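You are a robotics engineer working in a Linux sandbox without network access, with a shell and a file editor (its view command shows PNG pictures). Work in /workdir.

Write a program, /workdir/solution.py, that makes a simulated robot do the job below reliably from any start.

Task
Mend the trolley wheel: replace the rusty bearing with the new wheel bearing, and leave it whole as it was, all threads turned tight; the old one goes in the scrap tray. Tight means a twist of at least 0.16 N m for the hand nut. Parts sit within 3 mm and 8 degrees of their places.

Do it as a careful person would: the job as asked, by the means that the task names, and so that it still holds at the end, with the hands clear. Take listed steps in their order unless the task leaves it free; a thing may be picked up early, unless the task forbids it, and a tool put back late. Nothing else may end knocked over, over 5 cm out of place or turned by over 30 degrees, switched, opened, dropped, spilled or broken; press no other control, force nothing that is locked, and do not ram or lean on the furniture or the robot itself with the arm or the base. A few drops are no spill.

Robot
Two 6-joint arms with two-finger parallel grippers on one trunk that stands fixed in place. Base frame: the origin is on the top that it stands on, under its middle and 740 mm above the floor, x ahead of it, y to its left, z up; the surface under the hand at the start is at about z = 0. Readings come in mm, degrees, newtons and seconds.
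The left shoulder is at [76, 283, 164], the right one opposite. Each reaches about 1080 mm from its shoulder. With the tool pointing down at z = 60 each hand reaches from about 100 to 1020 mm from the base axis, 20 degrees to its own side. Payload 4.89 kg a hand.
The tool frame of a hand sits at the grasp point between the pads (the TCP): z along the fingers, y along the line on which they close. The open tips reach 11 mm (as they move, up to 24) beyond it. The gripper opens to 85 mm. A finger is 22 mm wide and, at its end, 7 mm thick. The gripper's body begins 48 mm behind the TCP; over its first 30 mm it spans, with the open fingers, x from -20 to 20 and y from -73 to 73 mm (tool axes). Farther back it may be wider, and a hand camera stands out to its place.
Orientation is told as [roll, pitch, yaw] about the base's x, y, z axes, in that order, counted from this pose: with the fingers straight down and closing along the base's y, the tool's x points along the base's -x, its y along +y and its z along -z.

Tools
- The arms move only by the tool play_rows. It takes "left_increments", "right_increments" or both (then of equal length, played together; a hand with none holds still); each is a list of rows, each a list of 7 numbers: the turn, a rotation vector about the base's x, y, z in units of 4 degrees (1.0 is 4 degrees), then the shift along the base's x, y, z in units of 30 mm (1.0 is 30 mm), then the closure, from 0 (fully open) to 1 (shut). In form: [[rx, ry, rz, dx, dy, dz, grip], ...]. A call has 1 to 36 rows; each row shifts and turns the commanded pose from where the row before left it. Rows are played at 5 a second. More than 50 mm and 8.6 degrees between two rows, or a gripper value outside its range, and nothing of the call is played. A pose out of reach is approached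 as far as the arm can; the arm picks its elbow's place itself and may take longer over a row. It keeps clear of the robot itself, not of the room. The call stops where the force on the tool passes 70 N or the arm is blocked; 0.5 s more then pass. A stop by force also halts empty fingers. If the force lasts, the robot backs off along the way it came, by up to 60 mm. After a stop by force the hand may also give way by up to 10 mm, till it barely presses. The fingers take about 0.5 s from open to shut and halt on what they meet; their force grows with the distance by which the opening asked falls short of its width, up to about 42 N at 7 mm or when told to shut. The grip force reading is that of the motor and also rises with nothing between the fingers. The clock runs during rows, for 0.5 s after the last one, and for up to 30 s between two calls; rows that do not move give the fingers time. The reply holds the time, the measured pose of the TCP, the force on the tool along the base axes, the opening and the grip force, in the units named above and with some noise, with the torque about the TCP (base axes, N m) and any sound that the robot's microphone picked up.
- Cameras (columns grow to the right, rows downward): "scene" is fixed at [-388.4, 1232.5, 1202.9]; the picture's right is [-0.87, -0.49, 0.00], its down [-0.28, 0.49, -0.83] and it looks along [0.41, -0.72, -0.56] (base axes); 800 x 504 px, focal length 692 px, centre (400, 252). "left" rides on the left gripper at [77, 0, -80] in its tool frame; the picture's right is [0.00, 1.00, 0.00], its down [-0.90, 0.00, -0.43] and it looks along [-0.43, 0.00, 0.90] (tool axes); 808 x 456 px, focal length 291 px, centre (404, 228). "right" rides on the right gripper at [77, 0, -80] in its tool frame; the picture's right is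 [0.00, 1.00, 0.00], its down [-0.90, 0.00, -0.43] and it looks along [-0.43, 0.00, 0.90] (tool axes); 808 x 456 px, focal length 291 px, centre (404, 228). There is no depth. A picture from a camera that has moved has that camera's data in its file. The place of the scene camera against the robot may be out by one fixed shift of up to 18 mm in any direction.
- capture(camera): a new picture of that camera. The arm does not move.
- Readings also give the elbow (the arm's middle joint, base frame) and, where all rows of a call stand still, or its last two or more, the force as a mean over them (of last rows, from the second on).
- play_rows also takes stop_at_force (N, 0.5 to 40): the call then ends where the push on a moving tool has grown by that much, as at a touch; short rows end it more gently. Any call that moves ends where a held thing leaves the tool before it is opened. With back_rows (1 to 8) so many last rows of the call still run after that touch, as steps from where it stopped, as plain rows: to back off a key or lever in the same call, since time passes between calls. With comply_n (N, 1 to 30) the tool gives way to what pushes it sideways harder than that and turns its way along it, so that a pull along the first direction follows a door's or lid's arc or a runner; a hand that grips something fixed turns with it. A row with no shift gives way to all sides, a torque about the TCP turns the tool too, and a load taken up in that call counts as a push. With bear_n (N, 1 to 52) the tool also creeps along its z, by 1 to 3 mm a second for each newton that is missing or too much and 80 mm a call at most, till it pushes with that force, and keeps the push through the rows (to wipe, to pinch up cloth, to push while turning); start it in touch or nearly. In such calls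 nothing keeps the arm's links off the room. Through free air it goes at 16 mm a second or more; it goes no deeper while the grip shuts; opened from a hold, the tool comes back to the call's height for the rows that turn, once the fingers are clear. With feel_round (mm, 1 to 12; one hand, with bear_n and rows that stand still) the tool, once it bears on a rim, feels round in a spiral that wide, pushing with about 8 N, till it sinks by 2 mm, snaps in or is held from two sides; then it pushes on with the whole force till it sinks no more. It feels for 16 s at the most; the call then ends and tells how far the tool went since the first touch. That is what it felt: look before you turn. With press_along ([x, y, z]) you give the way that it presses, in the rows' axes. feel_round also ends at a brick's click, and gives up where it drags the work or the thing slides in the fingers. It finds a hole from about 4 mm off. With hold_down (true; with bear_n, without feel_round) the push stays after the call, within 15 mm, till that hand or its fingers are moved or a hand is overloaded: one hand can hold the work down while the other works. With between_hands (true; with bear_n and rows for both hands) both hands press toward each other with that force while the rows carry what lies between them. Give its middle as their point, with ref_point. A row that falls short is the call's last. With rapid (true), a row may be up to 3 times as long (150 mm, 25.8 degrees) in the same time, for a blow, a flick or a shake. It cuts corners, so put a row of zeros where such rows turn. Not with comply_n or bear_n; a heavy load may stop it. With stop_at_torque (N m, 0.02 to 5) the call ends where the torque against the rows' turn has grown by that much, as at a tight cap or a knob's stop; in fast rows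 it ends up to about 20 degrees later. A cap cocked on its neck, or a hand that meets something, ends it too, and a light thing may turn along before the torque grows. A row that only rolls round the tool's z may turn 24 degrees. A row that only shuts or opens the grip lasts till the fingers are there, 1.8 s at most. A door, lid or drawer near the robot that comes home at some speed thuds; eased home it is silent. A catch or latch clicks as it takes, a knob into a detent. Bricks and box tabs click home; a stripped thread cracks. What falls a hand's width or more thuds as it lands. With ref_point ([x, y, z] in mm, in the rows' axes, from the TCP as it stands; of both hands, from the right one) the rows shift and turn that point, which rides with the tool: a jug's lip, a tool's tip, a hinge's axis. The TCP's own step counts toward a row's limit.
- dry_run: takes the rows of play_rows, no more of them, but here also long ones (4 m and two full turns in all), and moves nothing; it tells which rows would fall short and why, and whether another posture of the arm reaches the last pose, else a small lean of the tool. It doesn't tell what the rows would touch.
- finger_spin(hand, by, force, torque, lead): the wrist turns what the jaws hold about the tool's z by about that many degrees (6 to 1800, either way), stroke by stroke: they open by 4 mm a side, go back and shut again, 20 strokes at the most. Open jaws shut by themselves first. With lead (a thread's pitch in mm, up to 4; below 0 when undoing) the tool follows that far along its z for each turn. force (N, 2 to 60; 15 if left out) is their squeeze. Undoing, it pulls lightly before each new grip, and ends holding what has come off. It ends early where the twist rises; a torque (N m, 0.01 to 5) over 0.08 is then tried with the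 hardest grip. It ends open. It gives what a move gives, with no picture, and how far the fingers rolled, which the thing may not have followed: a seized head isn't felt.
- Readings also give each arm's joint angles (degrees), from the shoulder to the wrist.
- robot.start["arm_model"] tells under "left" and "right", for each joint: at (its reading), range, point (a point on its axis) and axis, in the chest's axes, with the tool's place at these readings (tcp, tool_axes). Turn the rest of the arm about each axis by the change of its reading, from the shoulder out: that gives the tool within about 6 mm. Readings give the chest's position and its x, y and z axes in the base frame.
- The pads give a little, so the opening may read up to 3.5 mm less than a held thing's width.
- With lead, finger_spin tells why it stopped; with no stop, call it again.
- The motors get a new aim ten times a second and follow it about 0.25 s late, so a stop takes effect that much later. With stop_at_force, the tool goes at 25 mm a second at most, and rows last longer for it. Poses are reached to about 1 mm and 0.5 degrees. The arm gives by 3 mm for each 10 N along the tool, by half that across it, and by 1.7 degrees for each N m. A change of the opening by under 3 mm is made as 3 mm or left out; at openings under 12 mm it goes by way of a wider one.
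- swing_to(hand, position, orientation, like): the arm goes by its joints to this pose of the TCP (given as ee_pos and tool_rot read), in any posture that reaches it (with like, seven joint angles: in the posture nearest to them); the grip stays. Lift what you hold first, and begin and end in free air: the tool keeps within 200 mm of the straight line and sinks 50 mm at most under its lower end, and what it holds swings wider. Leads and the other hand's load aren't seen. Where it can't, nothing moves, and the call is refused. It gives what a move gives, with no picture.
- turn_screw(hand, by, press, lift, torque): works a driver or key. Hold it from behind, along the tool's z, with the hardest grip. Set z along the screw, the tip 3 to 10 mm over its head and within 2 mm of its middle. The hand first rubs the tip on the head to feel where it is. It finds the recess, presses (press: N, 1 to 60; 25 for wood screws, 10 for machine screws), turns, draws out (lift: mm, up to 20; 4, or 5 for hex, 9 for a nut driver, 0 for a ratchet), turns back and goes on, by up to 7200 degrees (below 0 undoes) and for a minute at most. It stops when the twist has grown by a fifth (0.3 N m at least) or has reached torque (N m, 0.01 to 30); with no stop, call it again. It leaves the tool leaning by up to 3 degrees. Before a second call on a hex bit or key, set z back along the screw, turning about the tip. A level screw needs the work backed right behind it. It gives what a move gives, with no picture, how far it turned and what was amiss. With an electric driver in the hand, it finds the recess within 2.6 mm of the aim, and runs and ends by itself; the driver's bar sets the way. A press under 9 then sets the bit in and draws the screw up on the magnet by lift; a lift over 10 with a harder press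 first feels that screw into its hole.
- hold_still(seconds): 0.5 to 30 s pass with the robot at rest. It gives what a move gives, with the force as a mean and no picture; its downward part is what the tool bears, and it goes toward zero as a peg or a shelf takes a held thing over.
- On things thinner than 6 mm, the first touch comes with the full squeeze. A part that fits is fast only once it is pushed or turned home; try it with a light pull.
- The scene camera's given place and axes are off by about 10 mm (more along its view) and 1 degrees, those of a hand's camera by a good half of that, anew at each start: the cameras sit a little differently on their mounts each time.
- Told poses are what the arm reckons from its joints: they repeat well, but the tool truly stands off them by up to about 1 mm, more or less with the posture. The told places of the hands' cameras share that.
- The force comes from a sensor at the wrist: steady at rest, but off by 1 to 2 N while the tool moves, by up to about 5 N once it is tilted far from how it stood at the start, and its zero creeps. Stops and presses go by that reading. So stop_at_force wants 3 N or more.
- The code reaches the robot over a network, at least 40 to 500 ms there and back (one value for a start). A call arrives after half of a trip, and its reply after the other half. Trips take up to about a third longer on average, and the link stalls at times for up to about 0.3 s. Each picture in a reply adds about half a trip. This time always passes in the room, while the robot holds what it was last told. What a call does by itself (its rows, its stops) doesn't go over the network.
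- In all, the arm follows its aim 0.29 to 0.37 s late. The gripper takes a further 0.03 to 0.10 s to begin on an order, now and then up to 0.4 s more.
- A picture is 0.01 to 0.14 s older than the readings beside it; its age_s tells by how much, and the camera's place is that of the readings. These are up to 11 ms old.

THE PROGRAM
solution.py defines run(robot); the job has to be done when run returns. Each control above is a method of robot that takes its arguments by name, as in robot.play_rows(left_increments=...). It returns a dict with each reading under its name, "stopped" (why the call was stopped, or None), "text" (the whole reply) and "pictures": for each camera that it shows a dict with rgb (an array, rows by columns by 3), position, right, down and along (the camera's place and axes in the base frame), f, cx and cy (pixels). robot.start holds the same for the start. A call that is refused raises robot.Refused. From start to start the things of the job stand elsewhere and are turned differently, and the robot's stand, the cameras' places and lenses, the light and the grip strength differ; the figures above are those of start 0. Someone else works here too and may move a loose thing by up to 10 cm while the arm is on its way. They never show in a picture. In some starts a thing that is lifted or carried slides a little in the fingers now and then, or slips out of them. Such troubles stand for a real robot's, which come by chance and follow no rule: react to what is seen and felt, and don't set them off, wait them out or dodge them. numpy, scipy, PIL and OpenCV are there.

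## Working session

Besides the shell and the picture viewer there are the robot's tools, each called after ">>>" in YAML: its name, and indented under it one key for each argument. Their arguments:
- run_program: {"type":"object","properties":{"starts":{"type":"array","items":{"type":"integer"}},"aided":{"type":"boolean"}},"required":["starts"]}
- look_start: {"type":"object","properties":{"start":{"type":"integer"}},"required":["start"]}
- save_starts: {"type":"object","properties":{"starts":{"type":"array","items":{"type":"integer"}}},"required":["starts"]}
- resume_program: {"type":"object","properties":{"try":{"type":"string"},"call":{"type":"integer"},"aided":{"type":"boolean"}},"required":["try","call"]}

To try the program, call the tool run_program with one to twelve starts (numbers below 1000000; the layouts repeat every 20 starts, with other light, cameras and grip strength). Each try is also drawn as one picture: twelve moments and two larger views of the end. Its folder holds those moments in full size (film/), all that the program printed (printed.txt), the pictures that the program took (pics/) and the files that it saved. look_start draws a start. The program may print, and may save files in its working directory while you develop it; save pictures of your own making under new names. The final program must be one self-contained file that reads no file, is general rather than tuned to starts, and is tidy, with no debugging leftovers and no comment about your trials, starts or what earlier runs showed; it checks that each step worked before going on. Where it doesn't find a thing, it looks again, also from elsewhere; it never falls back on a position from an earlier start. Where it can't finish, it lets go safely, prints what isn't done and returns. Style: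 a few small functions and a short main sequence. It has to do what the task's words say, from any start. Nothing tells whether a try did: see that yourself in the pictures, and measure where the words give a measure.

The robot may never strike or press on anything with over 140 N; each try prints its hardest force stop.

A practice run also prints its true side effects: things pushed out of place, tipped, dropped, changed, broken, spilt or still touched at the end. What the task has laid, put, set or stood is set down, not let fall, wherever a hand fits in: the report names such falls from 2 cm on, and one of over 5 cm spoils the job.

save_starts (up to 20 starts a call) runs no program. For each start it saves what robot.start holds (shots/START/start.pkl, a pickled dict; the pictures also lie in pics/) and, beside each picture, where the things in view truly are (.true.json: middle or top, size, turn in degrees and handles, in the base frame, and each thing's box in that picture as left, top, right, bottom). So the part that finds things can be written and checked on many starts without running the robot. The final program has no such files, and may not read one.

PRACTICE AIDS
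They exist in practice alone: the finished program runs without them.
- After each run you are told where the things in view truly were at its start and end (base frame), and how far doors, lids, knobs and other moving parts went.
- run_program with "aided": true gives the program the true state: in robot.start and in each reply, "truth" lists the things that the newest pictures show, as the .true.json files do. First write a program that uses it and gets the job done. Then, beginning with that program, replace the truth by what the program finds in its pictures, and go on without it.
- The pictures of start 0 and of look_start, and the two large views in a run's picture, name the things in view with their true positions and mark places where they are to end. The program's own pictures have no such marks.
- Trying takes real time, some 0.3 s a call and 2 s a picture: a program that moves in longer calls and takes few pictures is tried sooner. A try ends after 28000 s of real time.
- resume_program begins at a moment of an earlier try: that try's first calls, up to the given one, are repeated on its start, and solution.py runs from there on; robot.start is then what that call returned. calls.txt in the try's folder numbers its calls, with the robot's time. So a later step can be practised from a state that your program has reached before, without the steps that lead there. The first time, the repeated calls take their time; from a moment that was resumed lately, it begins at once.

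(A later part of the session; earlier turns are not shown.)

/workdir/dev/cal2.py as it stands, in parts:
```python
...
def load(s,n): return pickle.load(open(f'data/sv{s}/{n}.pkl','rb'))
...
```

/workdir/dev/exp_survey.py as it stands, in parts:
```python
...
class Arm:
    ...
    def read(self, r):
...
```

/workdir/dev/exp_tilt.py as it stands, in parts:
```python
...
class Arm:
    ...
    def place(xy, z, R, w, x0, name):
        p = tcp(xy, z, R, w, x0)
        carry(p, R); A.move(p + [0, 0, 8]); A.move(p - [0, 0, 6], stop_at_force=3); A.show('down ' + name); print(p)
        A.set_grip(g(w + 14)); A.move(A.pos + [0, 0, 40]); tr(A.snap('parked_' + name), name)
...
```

View /tmp/a.png

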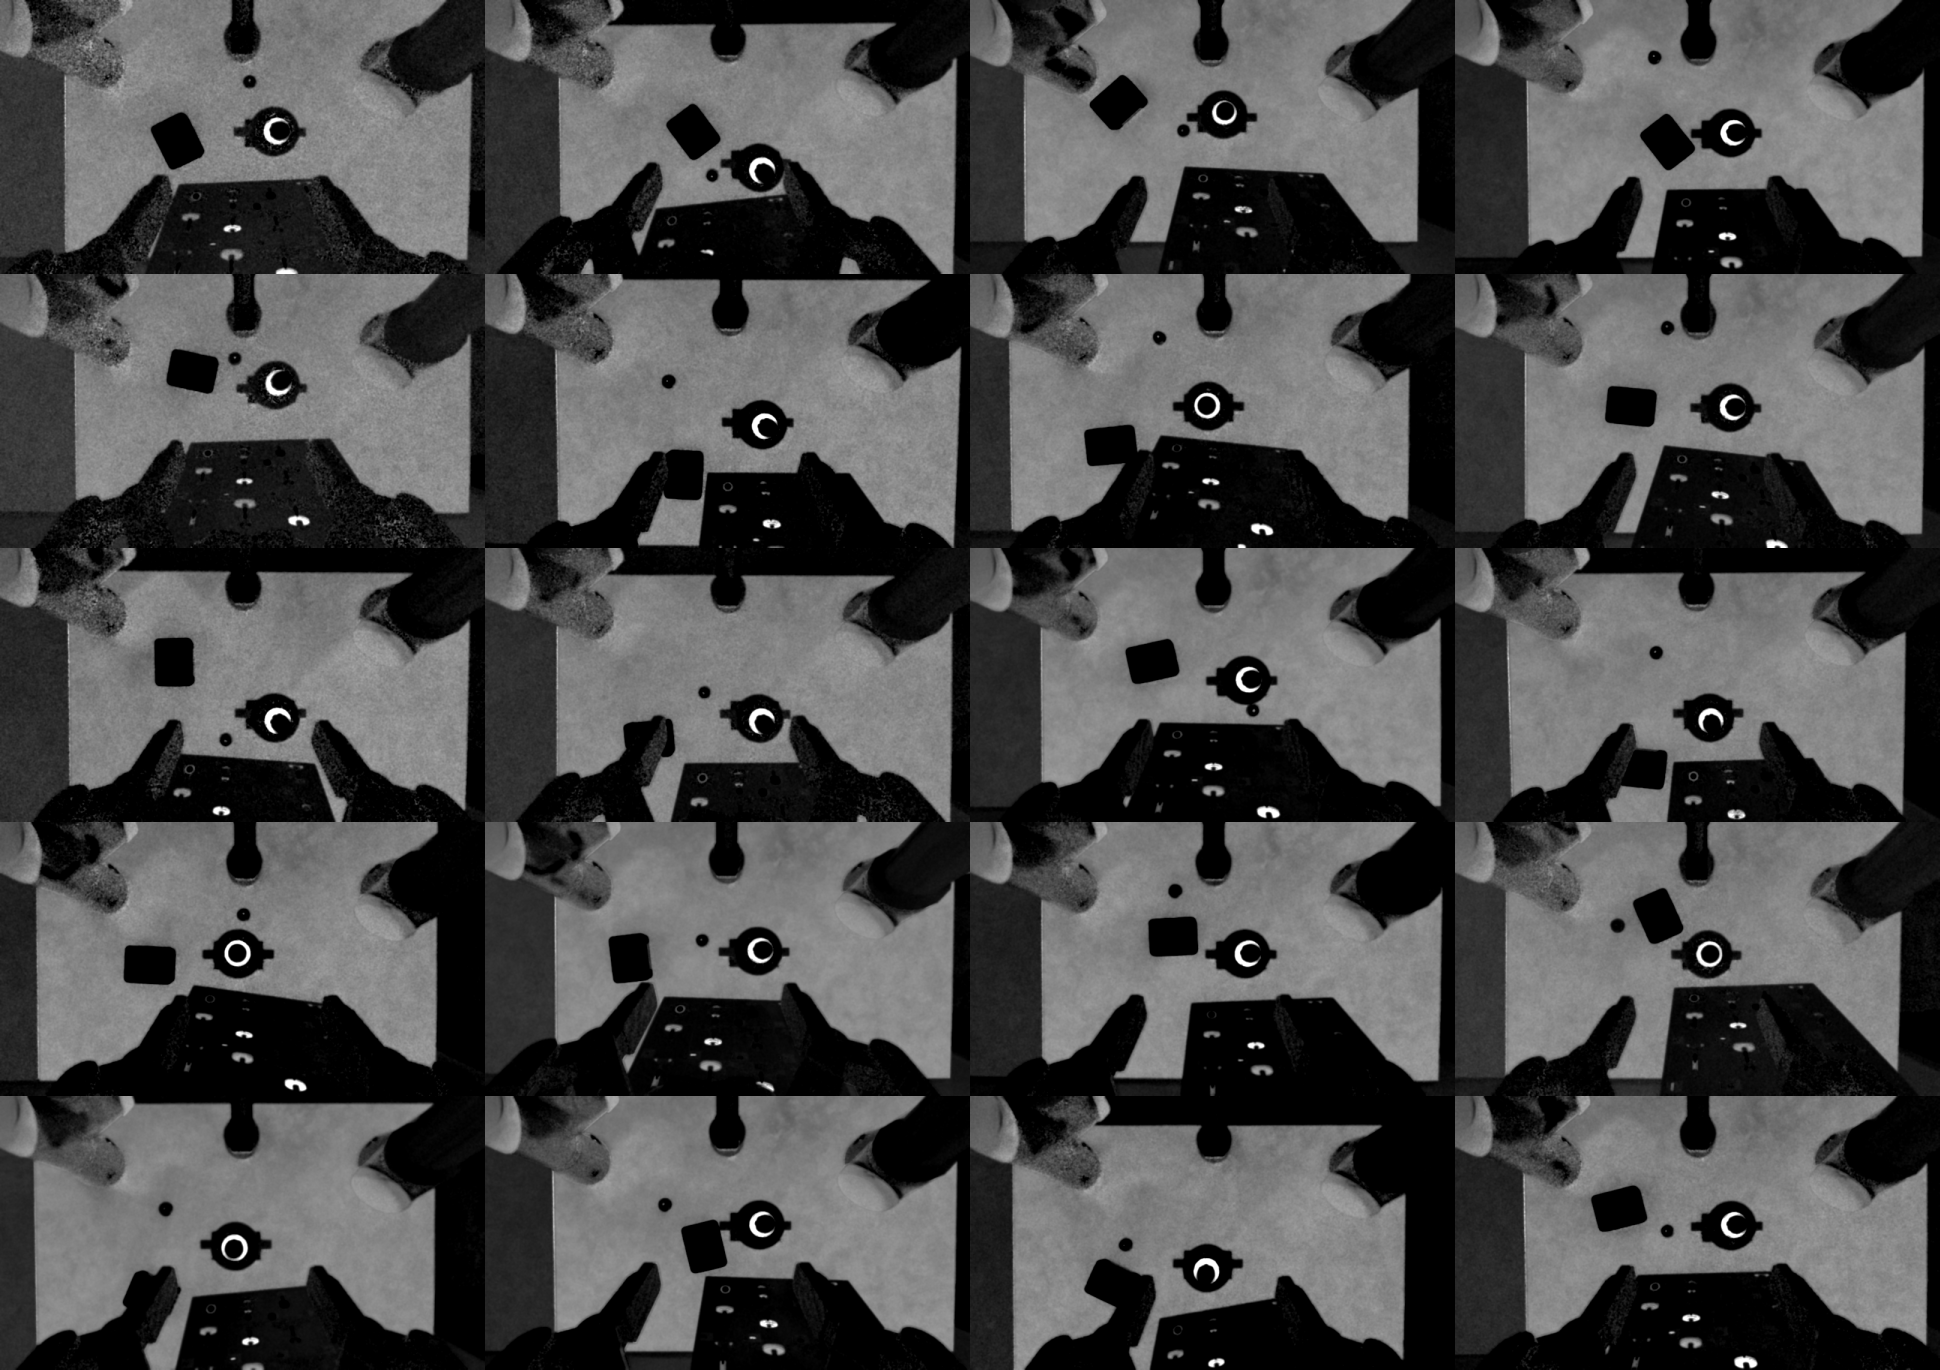

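```bash
cd /workdir; ls runs/013_start0/pics | head; cat runs/013_start0/pics/$(ls runs/013_start0/pics | grep json | head -1); echo; ls data/sv3/pics | head -5; tail -5 runs/013_start0/calls.txt | cut -c1-300; python3 - <<'E'
import pickle
for s in range(20):
    t={}
    for n in ('s0','s1'):
        for o in pickle.load(open(f'data/sv{s}/{n}.pkl','rb'))['truth']:
            if 'centre' in o: t[o['name']]=o
    print(s,[(k[:7],[int(v) for v in t[k]['centre'][:2]],int(t[k]['yaw'])) for k in ('hub cap','wheel bearing','scrap tray','leaflet')],[k for k in t if k not in ('hub cap','wheel bearing','scrap tray','leaflet','thread guard','spoked wheel','hand nut','light switch rocker')])
E
```

```text
152_right.json
152_right.png
154_right.json
154_right.png
159_right.json
159_right.png
166_right.json
166_right.png
172_right.json
172_right.png
{"position": [252.7, -36.2, 118.7], "right": [-1.0, 0.0028, -0.0018], "down": [0.0, 0.5246, 0.8514], "along": [0.0033, 0.8514, -0.5246], "f": 290.8, "cx": 404.0, "cy": 228.0, "age_s": 0.101}
000_left.json
000_left.png
000_right.json
000_right.png
000_scene.json
258 542.1 s play_rows
259 543.9 s play_rows
260 545.4 s play_rows
261 547.8 s play_rows
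262 548.2 s capture
0 [('hub cap', [254, 82], -90), ('wheel b', [109, 22], 177), ('scrap t', [282, -180], 27), ('leaflet', [497, 33], -87)] ['axle collar']
1 [('hub cap', [354, 82], -90), ('wheel b', [354, 82], -90), ('scrap t', [260, -102], 37), ('leaflet', [567, 0], -83)] ['axle collar']Traceback (most recent call last):
  File "<stdin>", line 7, in <module>
KeyError: 'scrap tray'
```

```bash
cd /workdir; sed -n '/^def run/,$p' runs/013_start0/solution.py; sed -n '/^def ext/,$p' runs/014_start0/solution.py | head -120
```

```text
def run(robot):
    A = Arm(robot, 'right')
    AX = np.array([254., 82.])
    def tcp(xy, z, R, w, x0):
        return np.array([*xy, z]) - R.apply(DOWN @ [x0, 0, ext(w)])
    def up(z): A.move([*A.pos[:2], z])
    R = rot(0, -33, 90)
    def carry(p, R):
        up(230); A.move([*p[:2], 230], R)
    def pick(xy, z, R, w, x0, name, axle):
        A.grip = g(w + 14)
        p = tcp(xy, z, R, w, x0)
        carry(p, R); A.move(p + [0, 0, 25]); A.move(p, stop_at_force=4); A.show('at ' + name)
        A.snap('open_' + name)
        assert not A.last['stopped']; A.set_grip(g(w - 10)); A.show('closed'); A.snap('grip_' + name)
        if axle:
            A.move(p + [0, 0, 6], stop_at_force=10); A.show('lift'); assert not A.last['stopped']
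            A.move(p + [0, 0, 70], step=8); A.show('lift')
            A.move([*p[:2], 215], step=8); A.show('lift')
        else: up(215)
        tr(A.snap('held_' + name), name)
    def place(xy, z, R, w, x0, name):
        p = tcp(xy, z, R, w, x0)
        carry(p, R); A.move(p + [0, 0, 8]); A.move(p - [0, 0, 6], stop_at_force=3); A.show('down ' + name); print(p)
        A.set_grip(g(w + 14)); A.move(A.pos + [0, 0, 40]); tr(A.snap('parked_' + name), name)
    A.move([254, -20, 190], rot(0, 0, 90))
    pick(AX, 72, R, 22, 4, 'spacer', True)
    place((440, -270), 16, rot(0, -33, 90), 22, 4, 'spacer')
    pick(AX, 48, R, 30, 7, 'rusty', True)
    place((282, -180), 15, rot(0, -33, -63), 30, 7, 'rusty')
    up(230); A.move([300, -50, 230], rot(0, -33, 40))
    pick((109, 22), 11, rot(0, -33, 140), 30, 7, 'wheel bearing', False)
    def fit(z, foot, R, w, x0, name, off=(0, 0)):
        p = tcp(AX + off, z, R, w, x0)
        carry(p, R); A.move(p + [0, 0, 164 - foot]); A.show('over ' + name); A.snap('over_' + name)
        A.move(p + [0, 0, 140 - foot], stop_at_force=6); A.show('in'); 
        r = A.move(p - [0, 0, 4], stop_at_force=8); A.show('down'); extra(r); print(p)
        A.set_grip(g(w + 14)); A.move(A.pos + [0, 0, 30]);  tr(A.snap('fitted_' + name), name)
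    fit(48, 37, R, 30, 7, 'wheel bearing')
    pick((440, -270), 16, rot(0, -33, 90), 22, 4, 'spacer', False)
    fit(72, 56, R, 22, 4, 'spacer', (1.5, 0))

    V = rot(0, 0, 0)
    pick((300, -349.5), 46, V, 44, 0, 'spoked', False)
    up(255)
    p = tcp(AX, 91, V, 44, 0)
    A.move([*p[:2], 255], V); A.move(p + [0, 0, 164 - 45]); A.snap('over_wheel')
    r = A.move(p - [0, 0, 4], stop_at_force=8); A.show('down'); extra(r); print(p)
    A.set_grip(g(58)); A.move(A.pos + [0, 0, 70]);  tr(A.snap('fitted_wheel'), 'wheel')
    pick((341, -40), 1.5, V, 56, 0, 'guard', False)
    fit(108.5, 107, V, 56, 0, 'guard', (2.0, 0))
    pick((130, -90), 1.5, V, 26, 0, 'collar', False)
    fit(119.5, 118, V, 26, 0, 'collar', (0, 2.5))
    pick((180, -40), 2, V, 40, 0, 'nut', False)
    p = tcp(AX, 130, V, 40, 0)
    carry(p, V); A.move(p + [0, 0, 164 - 128]); A.show('over nut')
    r = A.move(p, stop_at_force=5); A.show('down'); tr(A.snap('nut_on'), 'nut')
def extra(r):
    skip = ('time', 'left_', 'right_', 'chest', 'right joints allow', 'left joints allow')
    for l in r['text'].splitlines():
        if not l.startswith(skip): print('   >>', l)
def ext(w): return 11 + np.sqrt(57.5**2 - (37 - (85 - w) / 2)**2) - 44

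def run(robot):
    A = Arm(robot, 'right')
    AX = np.array([254., 82.]); V = rot()
    A.grip = g(46)
    def tcp(xy, z, R, w, x0):
        return np.array([*xy, z]) - R.apply(DOWN @ [x0, 0, ext(w)])
    def up(z): A.move([*A.pos[:2], z])
    def carry(p, R):
        up(230); A.move([*p[:2], 230], R)
    def pick(xy, z, R, w, x0, name):
        A.grip = g(w + 14)
        p = tcp(xy, z, R, w, x0)
        carry(p, R); A.move(p + [0, 0, 25]); A.move(p, stop_at_force=4)
        A.set_grip(g(w - 10)); up(215)
    def fit(z, foot, R, w, x0, name, off=(0, 0), release=True):
        p = tcp(AX + off, z, R, w, x0)
        carry(p, R); A.move(p + [0, 0, 164 - foot]); A.show('over ' + name)
        A.move(p + [0, 0, 145 - foot], stop_at_force=6); A.show('in')
        if A.last['stopped']:
            r = A.play([[0,0,0,0,0,0,A.grip]] * 5, bear_n=8, feel_round=4, press_along=[0, 0, -1]); A.show('felt'); extra(r)
        r = A.move([*A.pos[:2], p[2] - 4], stop_at_force=6); A.show('down'); print(p)
        if release:
            A.set_grip(g(w + 14)); A.move(A.pos + [0, 0, 30]);  tr(A.snap('fitted_' + name), name)
    fit(108.5, 107, V, 56, 0, 'guard', (3.0, 0))
    pick((130, -90), 1.5, V, 26, 0, 'collar')
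    fit(119.5, 118, V, 26, 0, 'collar', (0, 3.5))
    pick((180, -40), 2, V, 40, 0, 'nut')
    q7 = lambda: A.last['right_joint angles'][6]
    def roll(deg, dz=0.0, step=23.5):
        n = int(np.ceil(abs(deg) / step))
        return [[0, 0, deg / n / 4, 0, 0, dz / n / 30, A.grip]] * n
    up(230); A.move([254, 82, 230]); A.play(roll(q7() + 168))
    A.move([254, 82, 189]); A.move([254, 82, 150], stop_at_force=5); A.show('on thread')
    for i in range(5):
        r = A.play([[0,0,0,0,0,0,g(30)]] + roll(-336, -1.75 * 336 / 360)); A.show('turned'); extra(r)
        if i == 0:
            r = A.play([[0,0,0,0,0,2.5/30,A.grip]]); A.show('pull'); r = A.play([[0,0,0,0,0,-2.5/30,A.grip]])
        tr(A.snap('nut%d' % i), 'nut')
        A.grip = g(52); A.play([[0,0,0,0,0,0,A.grip]] + roll(336)); A.grip = g(30)
```

```bash
cd /workdir; cat > dev/lay.py <<'E'
import pickle, glob, json, numpy as np
def layout(s):
    t={}
    L=[]
    for f in glob.glob(f'data/sv{s}/*.pkl'): L+=pickle.load(open(f,'rb'))['truth']
    for o in L:
        if 'centre' in o:
            n=o['name']
            if n=='wheel bearing' and o['centre'][2]>20: n='bearing@%d'%o['centre'][2]
            if 'rusty' in n: n='rusty@%d'%o['centre'][2]
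            t[n]=o
    return t
if __name__=='__main__':
  for s in range(20):
    t=layout(s)
    print(s,[(k[:7],[int(v) for v in t[k]['centre'][:2]],int(t[k]['yaw'])) for k in ('hub cap','wheel bearing','scrap tray','leaflet') if k in t],[k for k in t if '@' in k])
E
python3 dev/lay.py
```

```text
0 [('hub cap', [254, 82], -90), ('wheel b', [109, 22], 177), ('scrap t', [282, -180], 27), ('leaflet', [497, 33], -87)] []
1 [('hub cap', [354, 82], -90), ('wheel b', [391, -49], 136), ('scrap t', [260, -102], 37), ('leaflet', [567, 0], -83)] ['bearing@98']
2 [('hub cap', [204, 32], -90), ('wheel b', [243, -84], 74), ('scrap t', [162, -270], 132), ('leaflet', [459, 124], -93)] []
3 [('hub cap', [254, 82], -90), ('wheel b', [28, -131], -33), ('scrap t', [279, -91], -142), ('leaflet', [520, 115], -90)] []
4 [('hub cap', [204, 82], -90), ('wheel b', [115, -27], -17), ('scrap t', [156, -151], 78), ('leaflet', [459, 51], -88)] []
5 [('hub cap', [304, 82], -90), ('wheel b', [186, -180], 53), ('scrap t', [456, -131], -3), ('leaflet', [552, 147], -90)] []
6 [('hub cap', [254, -18], -90), ('wheel b', [51, -163], -113), ('scrap t', [366, -302], -84), ('leaflet', [460, 37], -96)] []
7 [('hub cap', [254, 82], -90), ('wheel b', [18, -91], 9), ('scrap t', [251, -193], -95), ('leaflet', [486, 99], -96)] ['bearing@98']
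8 [('hub cap', [354, 82], -90), ('wheel b', [434, -50], 2), ('scrap t', [207, -197], -179), ('leaflet', [589, -1], -94)] []
9 [('hub cap', [354, 82], -90), ('wheel b', [290, -70], 148), ('scrap t', [427, -229], -84), ('leaflet', [600, 82], -89)] []
10 [('hub cap', [254, 82], -90), ('wheel b', [341, 115], -78), ('scrap t', [198, -177], -78), ('leaflet', [480, 48], -91)] []
11 [('hub cap', [354, 32], -90), ('wheel b', [173, -121], -65), ('scrap t', [513, -163], -96), ('leaflet', [595, 140], -89)] []
12 [('hub cap', [254, -18], -90), ('wheel b', [138, -2], 123), ('scrap t', [284, -273], -93), ('leaflet', [472, 43], -98)] []
13 [('hub cap', [254, 82], -90), ('wheel b', [221, -72], -79), ('scrap t', [275, -279], -173), ('leaflet', [493, 22], -91)] ['bearing@98']
14 [('hub cap', [254, 82], -90), ('wheel b', [68, -113], 27), ('scrap t', [205, -115], 93), ('leaflet', [489, 151], -87)] []
15 [('hub cap', [254, 32], -90), ('wheel b', [170, -233], -105), ('scrap t', [144, -109], -155), ('leaflet', [443, 151], -88)] []
16 [('hub cap', [304, -18], -90), ('wheel b', [199, -224], 131), ('scrap t', [452, -261], -114), ('leaflet', [539, 71], -85)] ['bearing@98', 'rusty@47']
17 [('hub cap', [254, 82], -90), ('wheel b', [193, -183], 153), ('scrap t', [314, -66], -166), ('leaflet', [507, 144], -92)] []
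18 [('hub cap', [354, -18], -90), ('wheel b', [299, -266], -143), ('scrap t', [414, -298], -115), ('leaflet', [582, 61], -80)] ['bearing@98', 'rusty@47']
19 [('hub cap', [254, 82], -90), ('wheel b', [266, -93], -15), ('scrap t', [202, -227], -76), ('leaflet', [489, 31], -89)] ['bearing@98']
```

```bash
mkdir -p /workdir/src && cd /workdir && cat > src/1_head.py <<'E'
"""Mend the trolley wheel: strip the axle, scrap the rusty bearing, build up again with the new one.

The right arm does the work and sees with its own camera. Lengths are in mm, angles in degrees.
A pose is (x, y, z, pitch, yaw) of the TCP.
"""
from dataclasses import dataclass, replace

import cv2
import numpy as np
from scipy.optimize import least_squares
from scipy.spatial.transform import Rotation

AXLE_TOP = 157
THREAD_PITCH = 1.75
TRAY_SIZE = (130, 100, 30)
TRAY_FLOOR = 4
LEAFLET_SIZE = (193, 420, 265)
LEAFLET_SLOPE = 2.0
LEAN = -33  # the pitch at which the palm passes beside the axle
UP = np.array([0, 0, 1.0, 0, 0])


class Trouble(Exception):
    """A step did not work."""


@dataclass(eq=False)
class Part:
    """A round part. Heights count from its underside."""
    name: str
    radius: float
    height: float
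    seat: float  # of its underside on the axle
    width: float  # between the pads
    hold: float  # height of the fingertips on it
    faces: tuple  # (radius, height, colour) of rings that it shows from above
    edges: tuple  # (radius, height) of circles that it shows from above
    pitch: float = 0  # of the hand that takes it along the axle
    ahead: float = 0  # of its axis at the fingertips, along the tool's x


CAP = Part('hub cap', 14, 20, 145.5, 28, 3, ((4, 18, 'red'), (11, 14, 'red')), ((13.7, 12),))
NUT = Part('hand nut', 20, 15, 128, 39.5, 2.5, ((10, 15, 'grey'), (16, 15, 'grey')), ((6.5, 15), (19.7, 15)))
COLLAR = Part('axle collar', 13, 9, 118, 26, 2, ((10, 9, 'grey'),), ((6.7, 9), (13, 9)))
GUARD = Part('thread guard', 28, 11, 107, 56, 1.5, ((11, 11, 'yellow'), (24, 6, 'yellow')),
             ((6.7, 11), (28, 6)))
TOP_BEARING = Part('upper bearing', 19, 19, 88, 38, 13, ((11.5, 19, 'blue'), (16.5, 19, 'grey')),
                   ((6.5, 19), (9, 19), (14, 19), (19, 19)))
WHEEL = Part('wheel', 62.5, 54, 45, 44, 46.5, ((44, 35, 'dark'), (55, 41, 'grey')), ((49.7, 41.2),))
SPACER = Part('spacer', 11, 32, 56, 22, 16, ((9, 32, 'yellow'), (8, 16, 'yellow')), ((6.7, 32), (11, 32)),
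              LEAN, 4)
NEW_BEARING = Part('new bearing', 19, 19, 37, 29, 12, ((10.3, 19, 'blue'), (16, 8, 'thing')),
                   ((6.5, 19), (8.5, 19), (12, 19), (14.4, 19)), LEAN, 7)
OLD_BEARING = replace(NEW_BEARING, name='rusty bearing', faces=((13, 19, 'rust'), (16, 8, 'rust')))


# Geometry

def ring(radius, height, count=18):
    turn = np.linspace(0, 2 * np.pi, count, endpoint=False)
    return np.stack([radius * np.cos(turn), radius * np.sin(turn), np.full(count, height)], -1)


def lattice(*axes):
    """Every combination of the values given for each axis, one to a row."""
    return np.stack(np.meshgrid(*axes, indexing='ij'), -1).reshape(-1, len(axes)).astype(float)


def around(centre, reach, step):
    offsets = np.arange(-reach, reach + step / 2, step)
    return lattice(offsets, offsets) + centre


def placed(points, places):
    """The points of a model at each place (x, y) or (x, y, yaw)."""
    yaw = np.radians(places[:, 2:3]) if places.shape[1] > 2 else np.zeros((len(places), 1))
    x, y, z = points.T
    return np.stack([places[:, :1] + x * np.cos(yaw) - y * np.sin(yaw),
                     places[:, 1:2] + x * np.sin(yaw) + y * np.cos(yaw), z + 0 * yaw], -1)


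def local(points, place):
    """The x and y of points in the axes of a thing at (x, y, yaw)."""
    x, y, yaw = points[..., 0] - place[0], points[..., 1] - place[1], np.radians(place[2])
    return x * np.cos(yaw) + y * np.sin(yaw), y * np.cos(yaw) - x * np.sin(yaw)


def attitude(pitch, yaw, roll=0):
    """The tool's axes in the base frame."""
    return Rotation.from_euler('xyz', [roll, pitch, yaw], degrees=True) * Rotation.from_rotvec([0, np.pi, 0])


def fingertip(width):
    """How far the fingertips reach beyond the TCP at this opening."""
    return np.sqrt(57.5 ** 2 - (width / 2 - 5.5) ** 2) - 33


def finger_points(width, side):
    """Points on one finger and its linkage, in the tool frame."""
    tip, inner = fingertip(width), width / 2
    sections = [(tip, 11, inner, inner + 7), (tip - 18, 11, inner, inner + 10),
                (tip - 36, 13, inner, inner + 16), (tip - 50, 19, inner, inner + 32), (-48, 20, 0, 73)]
    return np.vstack([lattice([-x, 0, x], side * np.linspace(near, far, 3), [z]) for z, x, near, far in sections])


def grasp(part, xy, underside, pitch, yaw):
    """The pose in which the hand holds a part that stands at xy."""
    tips = attitude(pitch, yaw).apply([part.ahead if pitch else 0, 0, fingertip(part.width)])
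    return np.r_[np.r_[xy, underside + part.hold] - tips, pitch, yaw]

E
cat > src/2_vision.py <<'E'

# Seeing

class View:
    """One picture of the hand's camera. mount is the camera's shift and turn on its holder."""

    def __init__(self, picture, fingers, mount):
        self.picture, self.fingers, self.mount = picture, fingers, mount
        self.rgb = cv2.GaussianBlur(picture['rgb'].astype(np.float32), (0, 0), 0.8)
        r, g, b = np.moveaxis(self.rgb, -1, 0)
        log_r, log_g, log_b = np.log([r + 8, g + 8, b + 8])
        green, warm, light = log_g - 0.6 * log_r - 0.4 * log_b, log_r - log_b, self.rgb.mean(-1)
        sample = (green > 0.08) & (abs(warm - 0.13) < 0.25) & (light > 45)
        tint, level = (np.median(warm[sample]), np.median(light[sample])) if sample.any() else (0.13, 100)
        masks = {'table': (green > 0.075) & (abs(warm - tint) < 0.17) & (light > 0.3 * level),
                 'red': log_r - log_g > 0.62,
                 'yellow': (log_g - log_b > 0.55) & (log_r - log_g < 0.45),
                 'rust': (log_r - log_g > 0.2) & (log_g - log_b > 0.25),
                 'blue': warm - tint < -0.2,
                 'dark': light < 0.45 * level}
        masks['thing'] = ~masks['table']
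        masks['not red'] = ~masks['red']
        masks['grey'] = masks['thing'] & ~masks['dark'] & (abs(warm - tint) < 0.3)
        self.masks = {name: mask.astype(np.float32) for name, mask in masks.items()}
        self.strength = {'red': r - np.maximum(g, b), 'yellow': np.minimum(r, g) - b, 'dark': level - light}

    def pixels(self, points):
        picture = self.picture
        axes = np.array([picture['right'], picture['down'], picture['along']]).T
        turn = Rotation.from_rotvec(self.mount[3:], degrees=True).as_matrix()
        ray = (points - picture['position'] - axes @ self.mount[:3]) @ (axes @ turn)
        return ray[..., :2] / np.maximum(ray[..., 2:], 1) * picture['f'] + [picture['cx'], picture['cy']]

    def cover(self, points):
        """The mask of the convex hull of points."""
        mask = np.zeros(self.rgb.shape[:2], np.uint8)
        cv2.fillConvexPoly(mask, cv2.convexHull(self.pixels(points).round().astype(np.int32)), 1)
        return mask > 0

    def colour(self, name, points):
        """For each point 1 if it has this colour, 0 if not, and NaN if it is out of sight."""
        hidden = self.cover(self.fingers[0]) | self.cover(self.fingers[1])
        image = np.pad(np.where(hidden, np.nan, self.masks[name]), 1, constant_values=np.nan)
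        u, v = np.moveaxis(self.pixels(points).round().astype(int) + 1, -1, 0)
        return image[v.clip(0, image.shape[0] - 1), u.clip(0, image.shape[1] - 1)]

    def shade(self, points):
        """The picture's colour at each of a table of points."""
        return cv2.remap(self.rgb, self.pixels(points).astype(np.float32), None, cv2.INTER_LINEAR)


def likeness(views, probes, places):
    """From 0 to 1, how well each place shows the colours that the (points, colour) probes call for."""
    score = np.ones(len(places))
    for points, name in probes:
        seen = np.hstack([view.colour(name, placed(points, places)) for view in views])
        score *= np.nansum(seen, 1) / np.maximum(np.isfinite(seen).sum(1), 0.7 * len(points))
    return score


def best_place(views, probes, places):
    """The middle of the places that fit best, and how well they do."""
    score = likeness(views, probes, places)
    near = np.linalg.norm(places - places[score.argmax()], axis=1) < 10
    return places[near & (score >= 0.95 * score.max())].mean(0), score.max()


def part_probes(part, underside=0):
    probes = [(ring(radius, underside + height), name) for radius, height, name in part.faces]
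    if underside == 0:
        probes.append((ring(part.radius + 0.4 * part.height + 3, part.height / 2), 'table'))
    return probes


def edge_contrast(view, part, put):
    """How sharply the part's circles show for each of the placings that put makes of model points."""
    contrast = 0
    for radius, height in part.edges:
        inside, outside = (view.shade(put(ring(radius + side, height, 36))) for side in (-0.6, 0.6))
        contrast = contrast + np.sqrt(np.linalg.norm(outside - inside, axis=-1)).mean(1)
    return contrast / len(part.edges)


def centre_of(view, part, guess, underside=0):
    """The part's axis to a fraction of a millimetre, from the edges near a guess."""
    for reach, step in ((4, 0.5), (0.5, 0.1)):
        places = around(guess, reach, step)
        guess = places[edge_contrast(view, part, lambda p: placed(p + [0, 0, underside], places)).argmax()]
    return guess


def find_axle(views):
    probes = [(ring(9, 160), 'red'), (ring(25, 113), 'yellow'), (ring(44, 82), 'dark'), (ring(55, 86), 'grey')]
    places = lattice(np.arange(100, 520, 3), np.arange(-300, 300, 3))
    return max((best_place([view], probes, places) for view in views), key=lambda found: found[1])


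def find_tray(views, places):
    """The tray's (x, y, yaw) among rough places, and how well it fits."""
    def rim(grow):
        x, y, z = TRAY_SIZE[0] / 2 + grow, TRAY_SIZE[1] / 2 + grow, TRAY_SIZE[2]
        along = np.linspace(-0.85, 0.85, 6)
        return np.vstack([lattice(along * x, [-y, y], [z]), lattice([-x, x], along * y, [z])])

    xy, _ = best_place(views, [(ring(42, 30), 'red'), (ring(92, 15), 'not red')], places)
    places = lattice(*(value + np.arange(-24, 25, 3) for value in xy), np.arange(0, 180, 4))
    return best_place(views, [(rim(-5), 'red'), (rim(-15), 'red'), (rim(8), 'not red')], places)


def find_leaflet(views, axle):
    """The (x, y, yaw) of the middle of the leaflet's front edge, and how well it fits."""
    half, across = LEAFLET_SIZE[1] / 2, np.linspace(-200, 200, 14)
    rise = lattice([10, 30, 50], [-1, 1], [0])
    rise[:, 2] = rise[:, 0] * LEAFLET_SLOPE
    probes = [(lattice([4], across, [4 * LEAFLET_SLOPE]), 'thing'), (lattice([-7], across, [0]), 'table'),
              (rise * [1, half - 10, 1], 'thing'), (lattice([-7, 5], [-half - 14, half + 14], [0]), 'table')]
    places = lattice(axle[0] + np.arange(60, 260, 5), axle[1] + np.arange(-240, 241, 10), np.arange(-18, 19, 2))
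    return best_place(views, probes, places)


def reach_of_blob(view, name, points, directions):
    """How far the patch of colour that lies over the points reaches in each direction of the picture."""
    over, strength = view.cover(points), view.strength[name]
    if not over.any():
        raise Trouble('the wheel is out of sight')
    labels = cv2.connectedComponents((strength > np.percentile(strength[over], 75) / 2).astype(np.uint8))[1]
    label = np.bincount(labels[over], minlength=2)[1:].argmax() + 1
    return (np.argwhere(labels == label)[:, ::-1] @ directions.T).max(0, initial=-1e4) + 0.3


def calibrate(views, mount, axle):
    """Fit the camera's mount, in place, to the outlines of rim, guard and cap. Gives the axle and the misfit."""
    dome = [ring(13.65 * np.cos(t), 159.1 + 6.3 * np.sin(t), 36) for t in np.radians([0, 20, 40, 60, 80])]
    solids = {'dark': ring(49.7, 86.2, 36), 'yellow': np.vstack([ring(28.4, z, 36) for z in (107.2, 113.5)]),
              'red': np.vstack([ring(13.65, 145.3, 36)] + dome)}
    outlines = []
    for view in views:
        foot, top = view.pixels(np.array([[*axle, 88], [*axle, 166]]))
        for name, points in solids.items():
            directions = ring(1, 0)[:, :2]
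            if name != 'red':
                directions = directions[directions @ (top - foot) < 0.1 * np.linalg.norm(top - foot)]
            outlines.append((view, points, directions, reach_of_blob(view, name, points + [*axle, 0], directions)))

    def misfit(x):
        mount[:] = x[:6]
        return np.concatenate([(view.pixels(points + x[6:]) @ directions.T).max(0) - reach
                               for view, points, directions, reach in outlines] + [x[:3] / 5, x[3:6] * 2, x[8:]])

    x = np.r_[mount, axle, 0]
    for loss in ('soft_l1', 'cauchy'):
        x = least_squares(misfit, x, loss=loss, f_scale=0.7).x
    return x[6:], np.median(abs(misfit(x)))

E
cat > dev/off.py <<'E'
import pickle, sys, time, glob
import numpy as np
sys.path.insert(0,'/workdir/dev')
src=''.join(open(f).read() for f in sorted(glob.glob('/workdir/src/[0-9]_*.py')))
exec(compile(src,'src','exec'))
from lay import layout
DOWN=np.diag([-1.,1,-1])
def mkview(d,mount,w=85):
    R=d['rot']@DOWN
    return View(d['pic'],[finger_points(w,s)@R.T+d['pos'] for s in (-1,1)],mount)
def load(s,n): return pickle.load(open(f'/workdir/data/sv{s}/{n}.pkl','rb'))
np.set_printoptions(precision=2,suppress=True,linewidth=170)
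E
cat > /tmp/t.py <<'E'
exec(open('/workdir/dev/off.py').read())
mounts=[]
for s in range(20):
    t=layout(s); mount=np.zeros(6); t0=time.time()
    sv=[mkview(load(s,n),mount) for n in ('s0','s1')]
    cv=[mkview(load(s,'c%d'%i),mount) for i in range(6)]
    ax,sc=find_axle(sv); t1=time.time()
    ax2,mis=calibrate(cv,mount,ax); t2=time.time()
    T=np.array(t['hub cap']['centre'][:2])
    tray,ts=find_tray(sv,lattice(np.arange(0,620,8),np.arange(-520,320,8))); t3=time.time()
    lf,ls=find_leaflet(sv+[cv[0]],ax2); t4=time.time()
    L=t['leaflet']; yaw=L['yaw']+90; front=np.array(L['centre'][:2])-96.5*np.array([np.cos(np.radians(yaw)),np.sin(np.radians(yaw))])
    pl=lattice(np.arange(-40,620,2),np.arange(-520,320,2))
    bs=[best_place([v],part_probes(NEW_BEARING),pl) for v in sv]; t5=time.time()
    print(s,ax-T,round(sc,2),ax2-[*T,0],round(mis,2),'tray',tray[:2]-t['scrap tray']['centre'][:2],round((tray[2]-t['scrap tray']['yaw']+90)%180-90),round(ts,2),'leaf',lf-[*front,yaw],round(ls,2),[( (b[0]-t['wheel bearing']['centre'][:2]).round().tolist(),round(float(b[1]),2)) for b in bs])
    mounts.append(mount)
print(np.diff([t0,t1,t2,t3,t4,t5]))
pickle.dump(mounts,open('/workdir/dev/mounts.pkl','wb'))
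E
python3 /tmp/t.py
```

```text
0 [-1.  2.] 0.83 [-0.41 -1.48  0.71] 0.39 tray [ 0.2 -0.6] -1 1.0 leaf [-2.04  2.57 -1.  ] 1.0 [([-94.0, -239.0], 0.45), ([0.0, 0.0], 0.56)]
1 [-9.5 -2.5] 0.72 [ 0.21 -1.92 -0.35] 0.4 tray [ 0.67 -0.33] -1 1.0 leaf [ 2.99  1.84 -1.  ] 1.0 [([-0.0, 0.0], 0.83), ([-2.0, -2.0], 1.0)]
2 [ 4. -2.] 1.0 [ 0.69  0.89 -0.02] 0.29 tray [2. 3.] 0 0.84 leaf [ 2.05 -6.16  1.  ] 0.92 [([3.0, 0.0], 1.0), ([0.0, 1.0], 1.0)]
3 [5. 5.] 0.83 [ 1.51 -0.71  0.11] 0.28 tray [-0.29 -0.29] 0 1.0 leaf [-2.99 -3.71  0.  ] 1.0 [([-23.0, -72.0], 0.44), ([72.0, -385.0], 0.37)]
4 [-2.  2.] 0.67 [-0.1   1.14  0.55] 0.37 tray [0.5 2. ] 2 0.98 leaf [ 1.34 15.51 -2.  ] 0.95 [([-1.0, 1.0], 1.0), ([-13.0, -490.0], 0.39)]
5 [3. 8.] 0.78 [1.19 0.9  1.28] 0.36 tray [0.17 0.07] 5 1.0 leaf [2.19 5.9  0.  ] 0.89 [([0.0, 1.0], 1.0), ([-86.0, -339.0], 0.39)]
6 [0.5 4.5] 1.0 [-1.48 -1.23 -0.53] 0.28 tray [-2.  2.] -1 1.0 leaf [-6.51 -6.32  0.  ] 0.84 [([-55.0, -357.0], 0.44), ([67.0, 481.0], 0.11)]
7 [5. 5.] 0.89 [ 1.11 -0.01 -0.32] 0.28 tray [0.5 1. ] -1 0.8 leaf [ 0.08 -7.1   0.  ] 0.91 [([-4.0, -117.0], 0.44), ([93.0, -427.0], 0.35)]
8 [-2.  2.] 0.72 [-0.7  -1.79  0.13] 0.27 tray [-1.25 -0.75] 0 0.88 leaf [-4.43 -5.52  0.  ] 1.0 [([-424.0, -162.0], 0.46), ([-1.0, -2.0], 1.0)]
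9 [-3.5  0.5] 0.72 [-1.26  0.58  0.2 ] 0.29 tray [-1.    1.12] 0 1.0 leaf [-5.77  2.27 -1.  ] 1.0 [([-1.0, 1.0], 1.0), ([0.0, 1.0], 0.94)]
10 [0.5 5. ] 0.83 [ 0.77 -1.76 -0.12] 0.31 tray [3. 1.] 0 0.92 leaf [-0.41  0.56 -0.33] 0.88 [([2.0, -1.0], 0.78), ([1.0, 0.0], 0.56)]
11 [-2.5 -1.5] 0.73 [-0.01 -1.09 -0.17] 0.33 tray [-3.33 -0.33] -2 0.79 leaf [ 0.48 -7.4   1.  ] 1.0 [([1.0, -1.0], 1.0), ([1.0, -1.0], 0.39)]
12 [-1.  6.] 1.0 [-0.58 -1.21  0.12] 0.3 tray [0.38 0.95] -1 0.88 leaf [1.98 4.36 0.  ] 1.0 [([-122.0, -208.0], 0.44), ([-2.0, -2.0], 0.78)]
13 [-10.  -4.] 0.89 [-0.65 -0.61 -0.11] 0.38 tray [-1.  2.] -1 0.96 leaf [-3.16 -2.29 -1.  ] 1.0 [([-2.0, 0.0], 1.0), ([0.0, 0.0], 1.0)]
14 [0.5 2. ] 0.78 [1.61 1.01 0.2 ] 0.36 tray [2. 1.] 0 1.0 leaf [-2.02  7.06 -1.  ] 1.0 [([-46.0, -101.0], 0.42), ([30.0, -403.0], 0.32)]
15 [ 3. -3.] 1.0 [0.67 0.34 0.2 ] 0.31 tray [0.92 1.08] 0 0.96 leaf [-1.89  4.71  0.  ] 0.93 [([0.0, 1.0], 0.94), ([-46.0, 551.0], 0.11)]
16 [-1.  1.] 1.0 [-0.04  1.74  0.47] 0.31 tray [-1.67  1.67] 0 1.0 leaf [-1.41  1.15  0.  ] 1.0 [([0.0, 2.0], 0.94), ([-77.0, 542.0], 0.09)]
17 [-5.5  2. ] 0.78 [ 1.05  0.04 -1.14] 0.34 tray [0.17 1.17] 0 0.98 leaf [-0.51 -5.33  2.  ] 1.0 [([-1.0, 1.0], 1.0), ([-97.0, -333.0], 0.44)]
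18 [4.  7.5] 0.78 [-1.34  1.15 -0.67] 0.37 tray [-3.  4.] -1 0.97 leaf [-4.31 -1.09  0.  ] 1.0 [([-1.0, 2.0], 0.89), ([-178.0, 584.0], 0.11)]
19 [-10.   5.] 0.79 [-0.78 -0.77  0.69] 0.43 tray [0.67 1.67] 0 0.76 leaf [0.71 1.92 1.  ] 1.0 [([-1.0, -1.0], 1.0), ([-1.0, 1.0], 1.0)]
[0.33 0.16 0.12 0.23 0.81]
```

```bash
cd /workdir && cat > /tmp/t.py <<'E'
exec(open('/workdir/dev/off.py').read())
mounts=pickle.load(open('dev/mounts.pkl','rb'))
rows=[]
for s in range(20):
    t=layout(s); b=np.array([*t['wheel bearing']['centre'][:2],19.]); row=[]
    for n in ('s0','s1','c0','c2','c4','c5'):
        v=mkview(load(s,n),mounts[s]); c=v.pixels(b); d=np.linalg.norm(v.picture['position']-b)
        k=80/(60*v.picture['f']/d)
        M=np.array([[k,0,40-k*c[0]],[0,k,40-k*c[1]]])
        im=cv2.warpAffine(v.picture['rgb'],M,(80,80),flags=cv2.INTER_CUBIC)
        m=cv2.warpAffine(np.dstack([v.masks['grey'],v.masks['table'],v.masks['blue']])*255,M,(80,80),flags=cv2.INTER_NEAREST).astype(np.uint8)
        row+= [im,m]
    rows.append(np.hstack(row))
cv2.imwrite('/tmp/a.png',np.hstack([np.vstack(rows[:10]),np.vstack(rows[10:])])[...,::-1])
E
python3 /tmp/t.py
```

```text
(no output)
```

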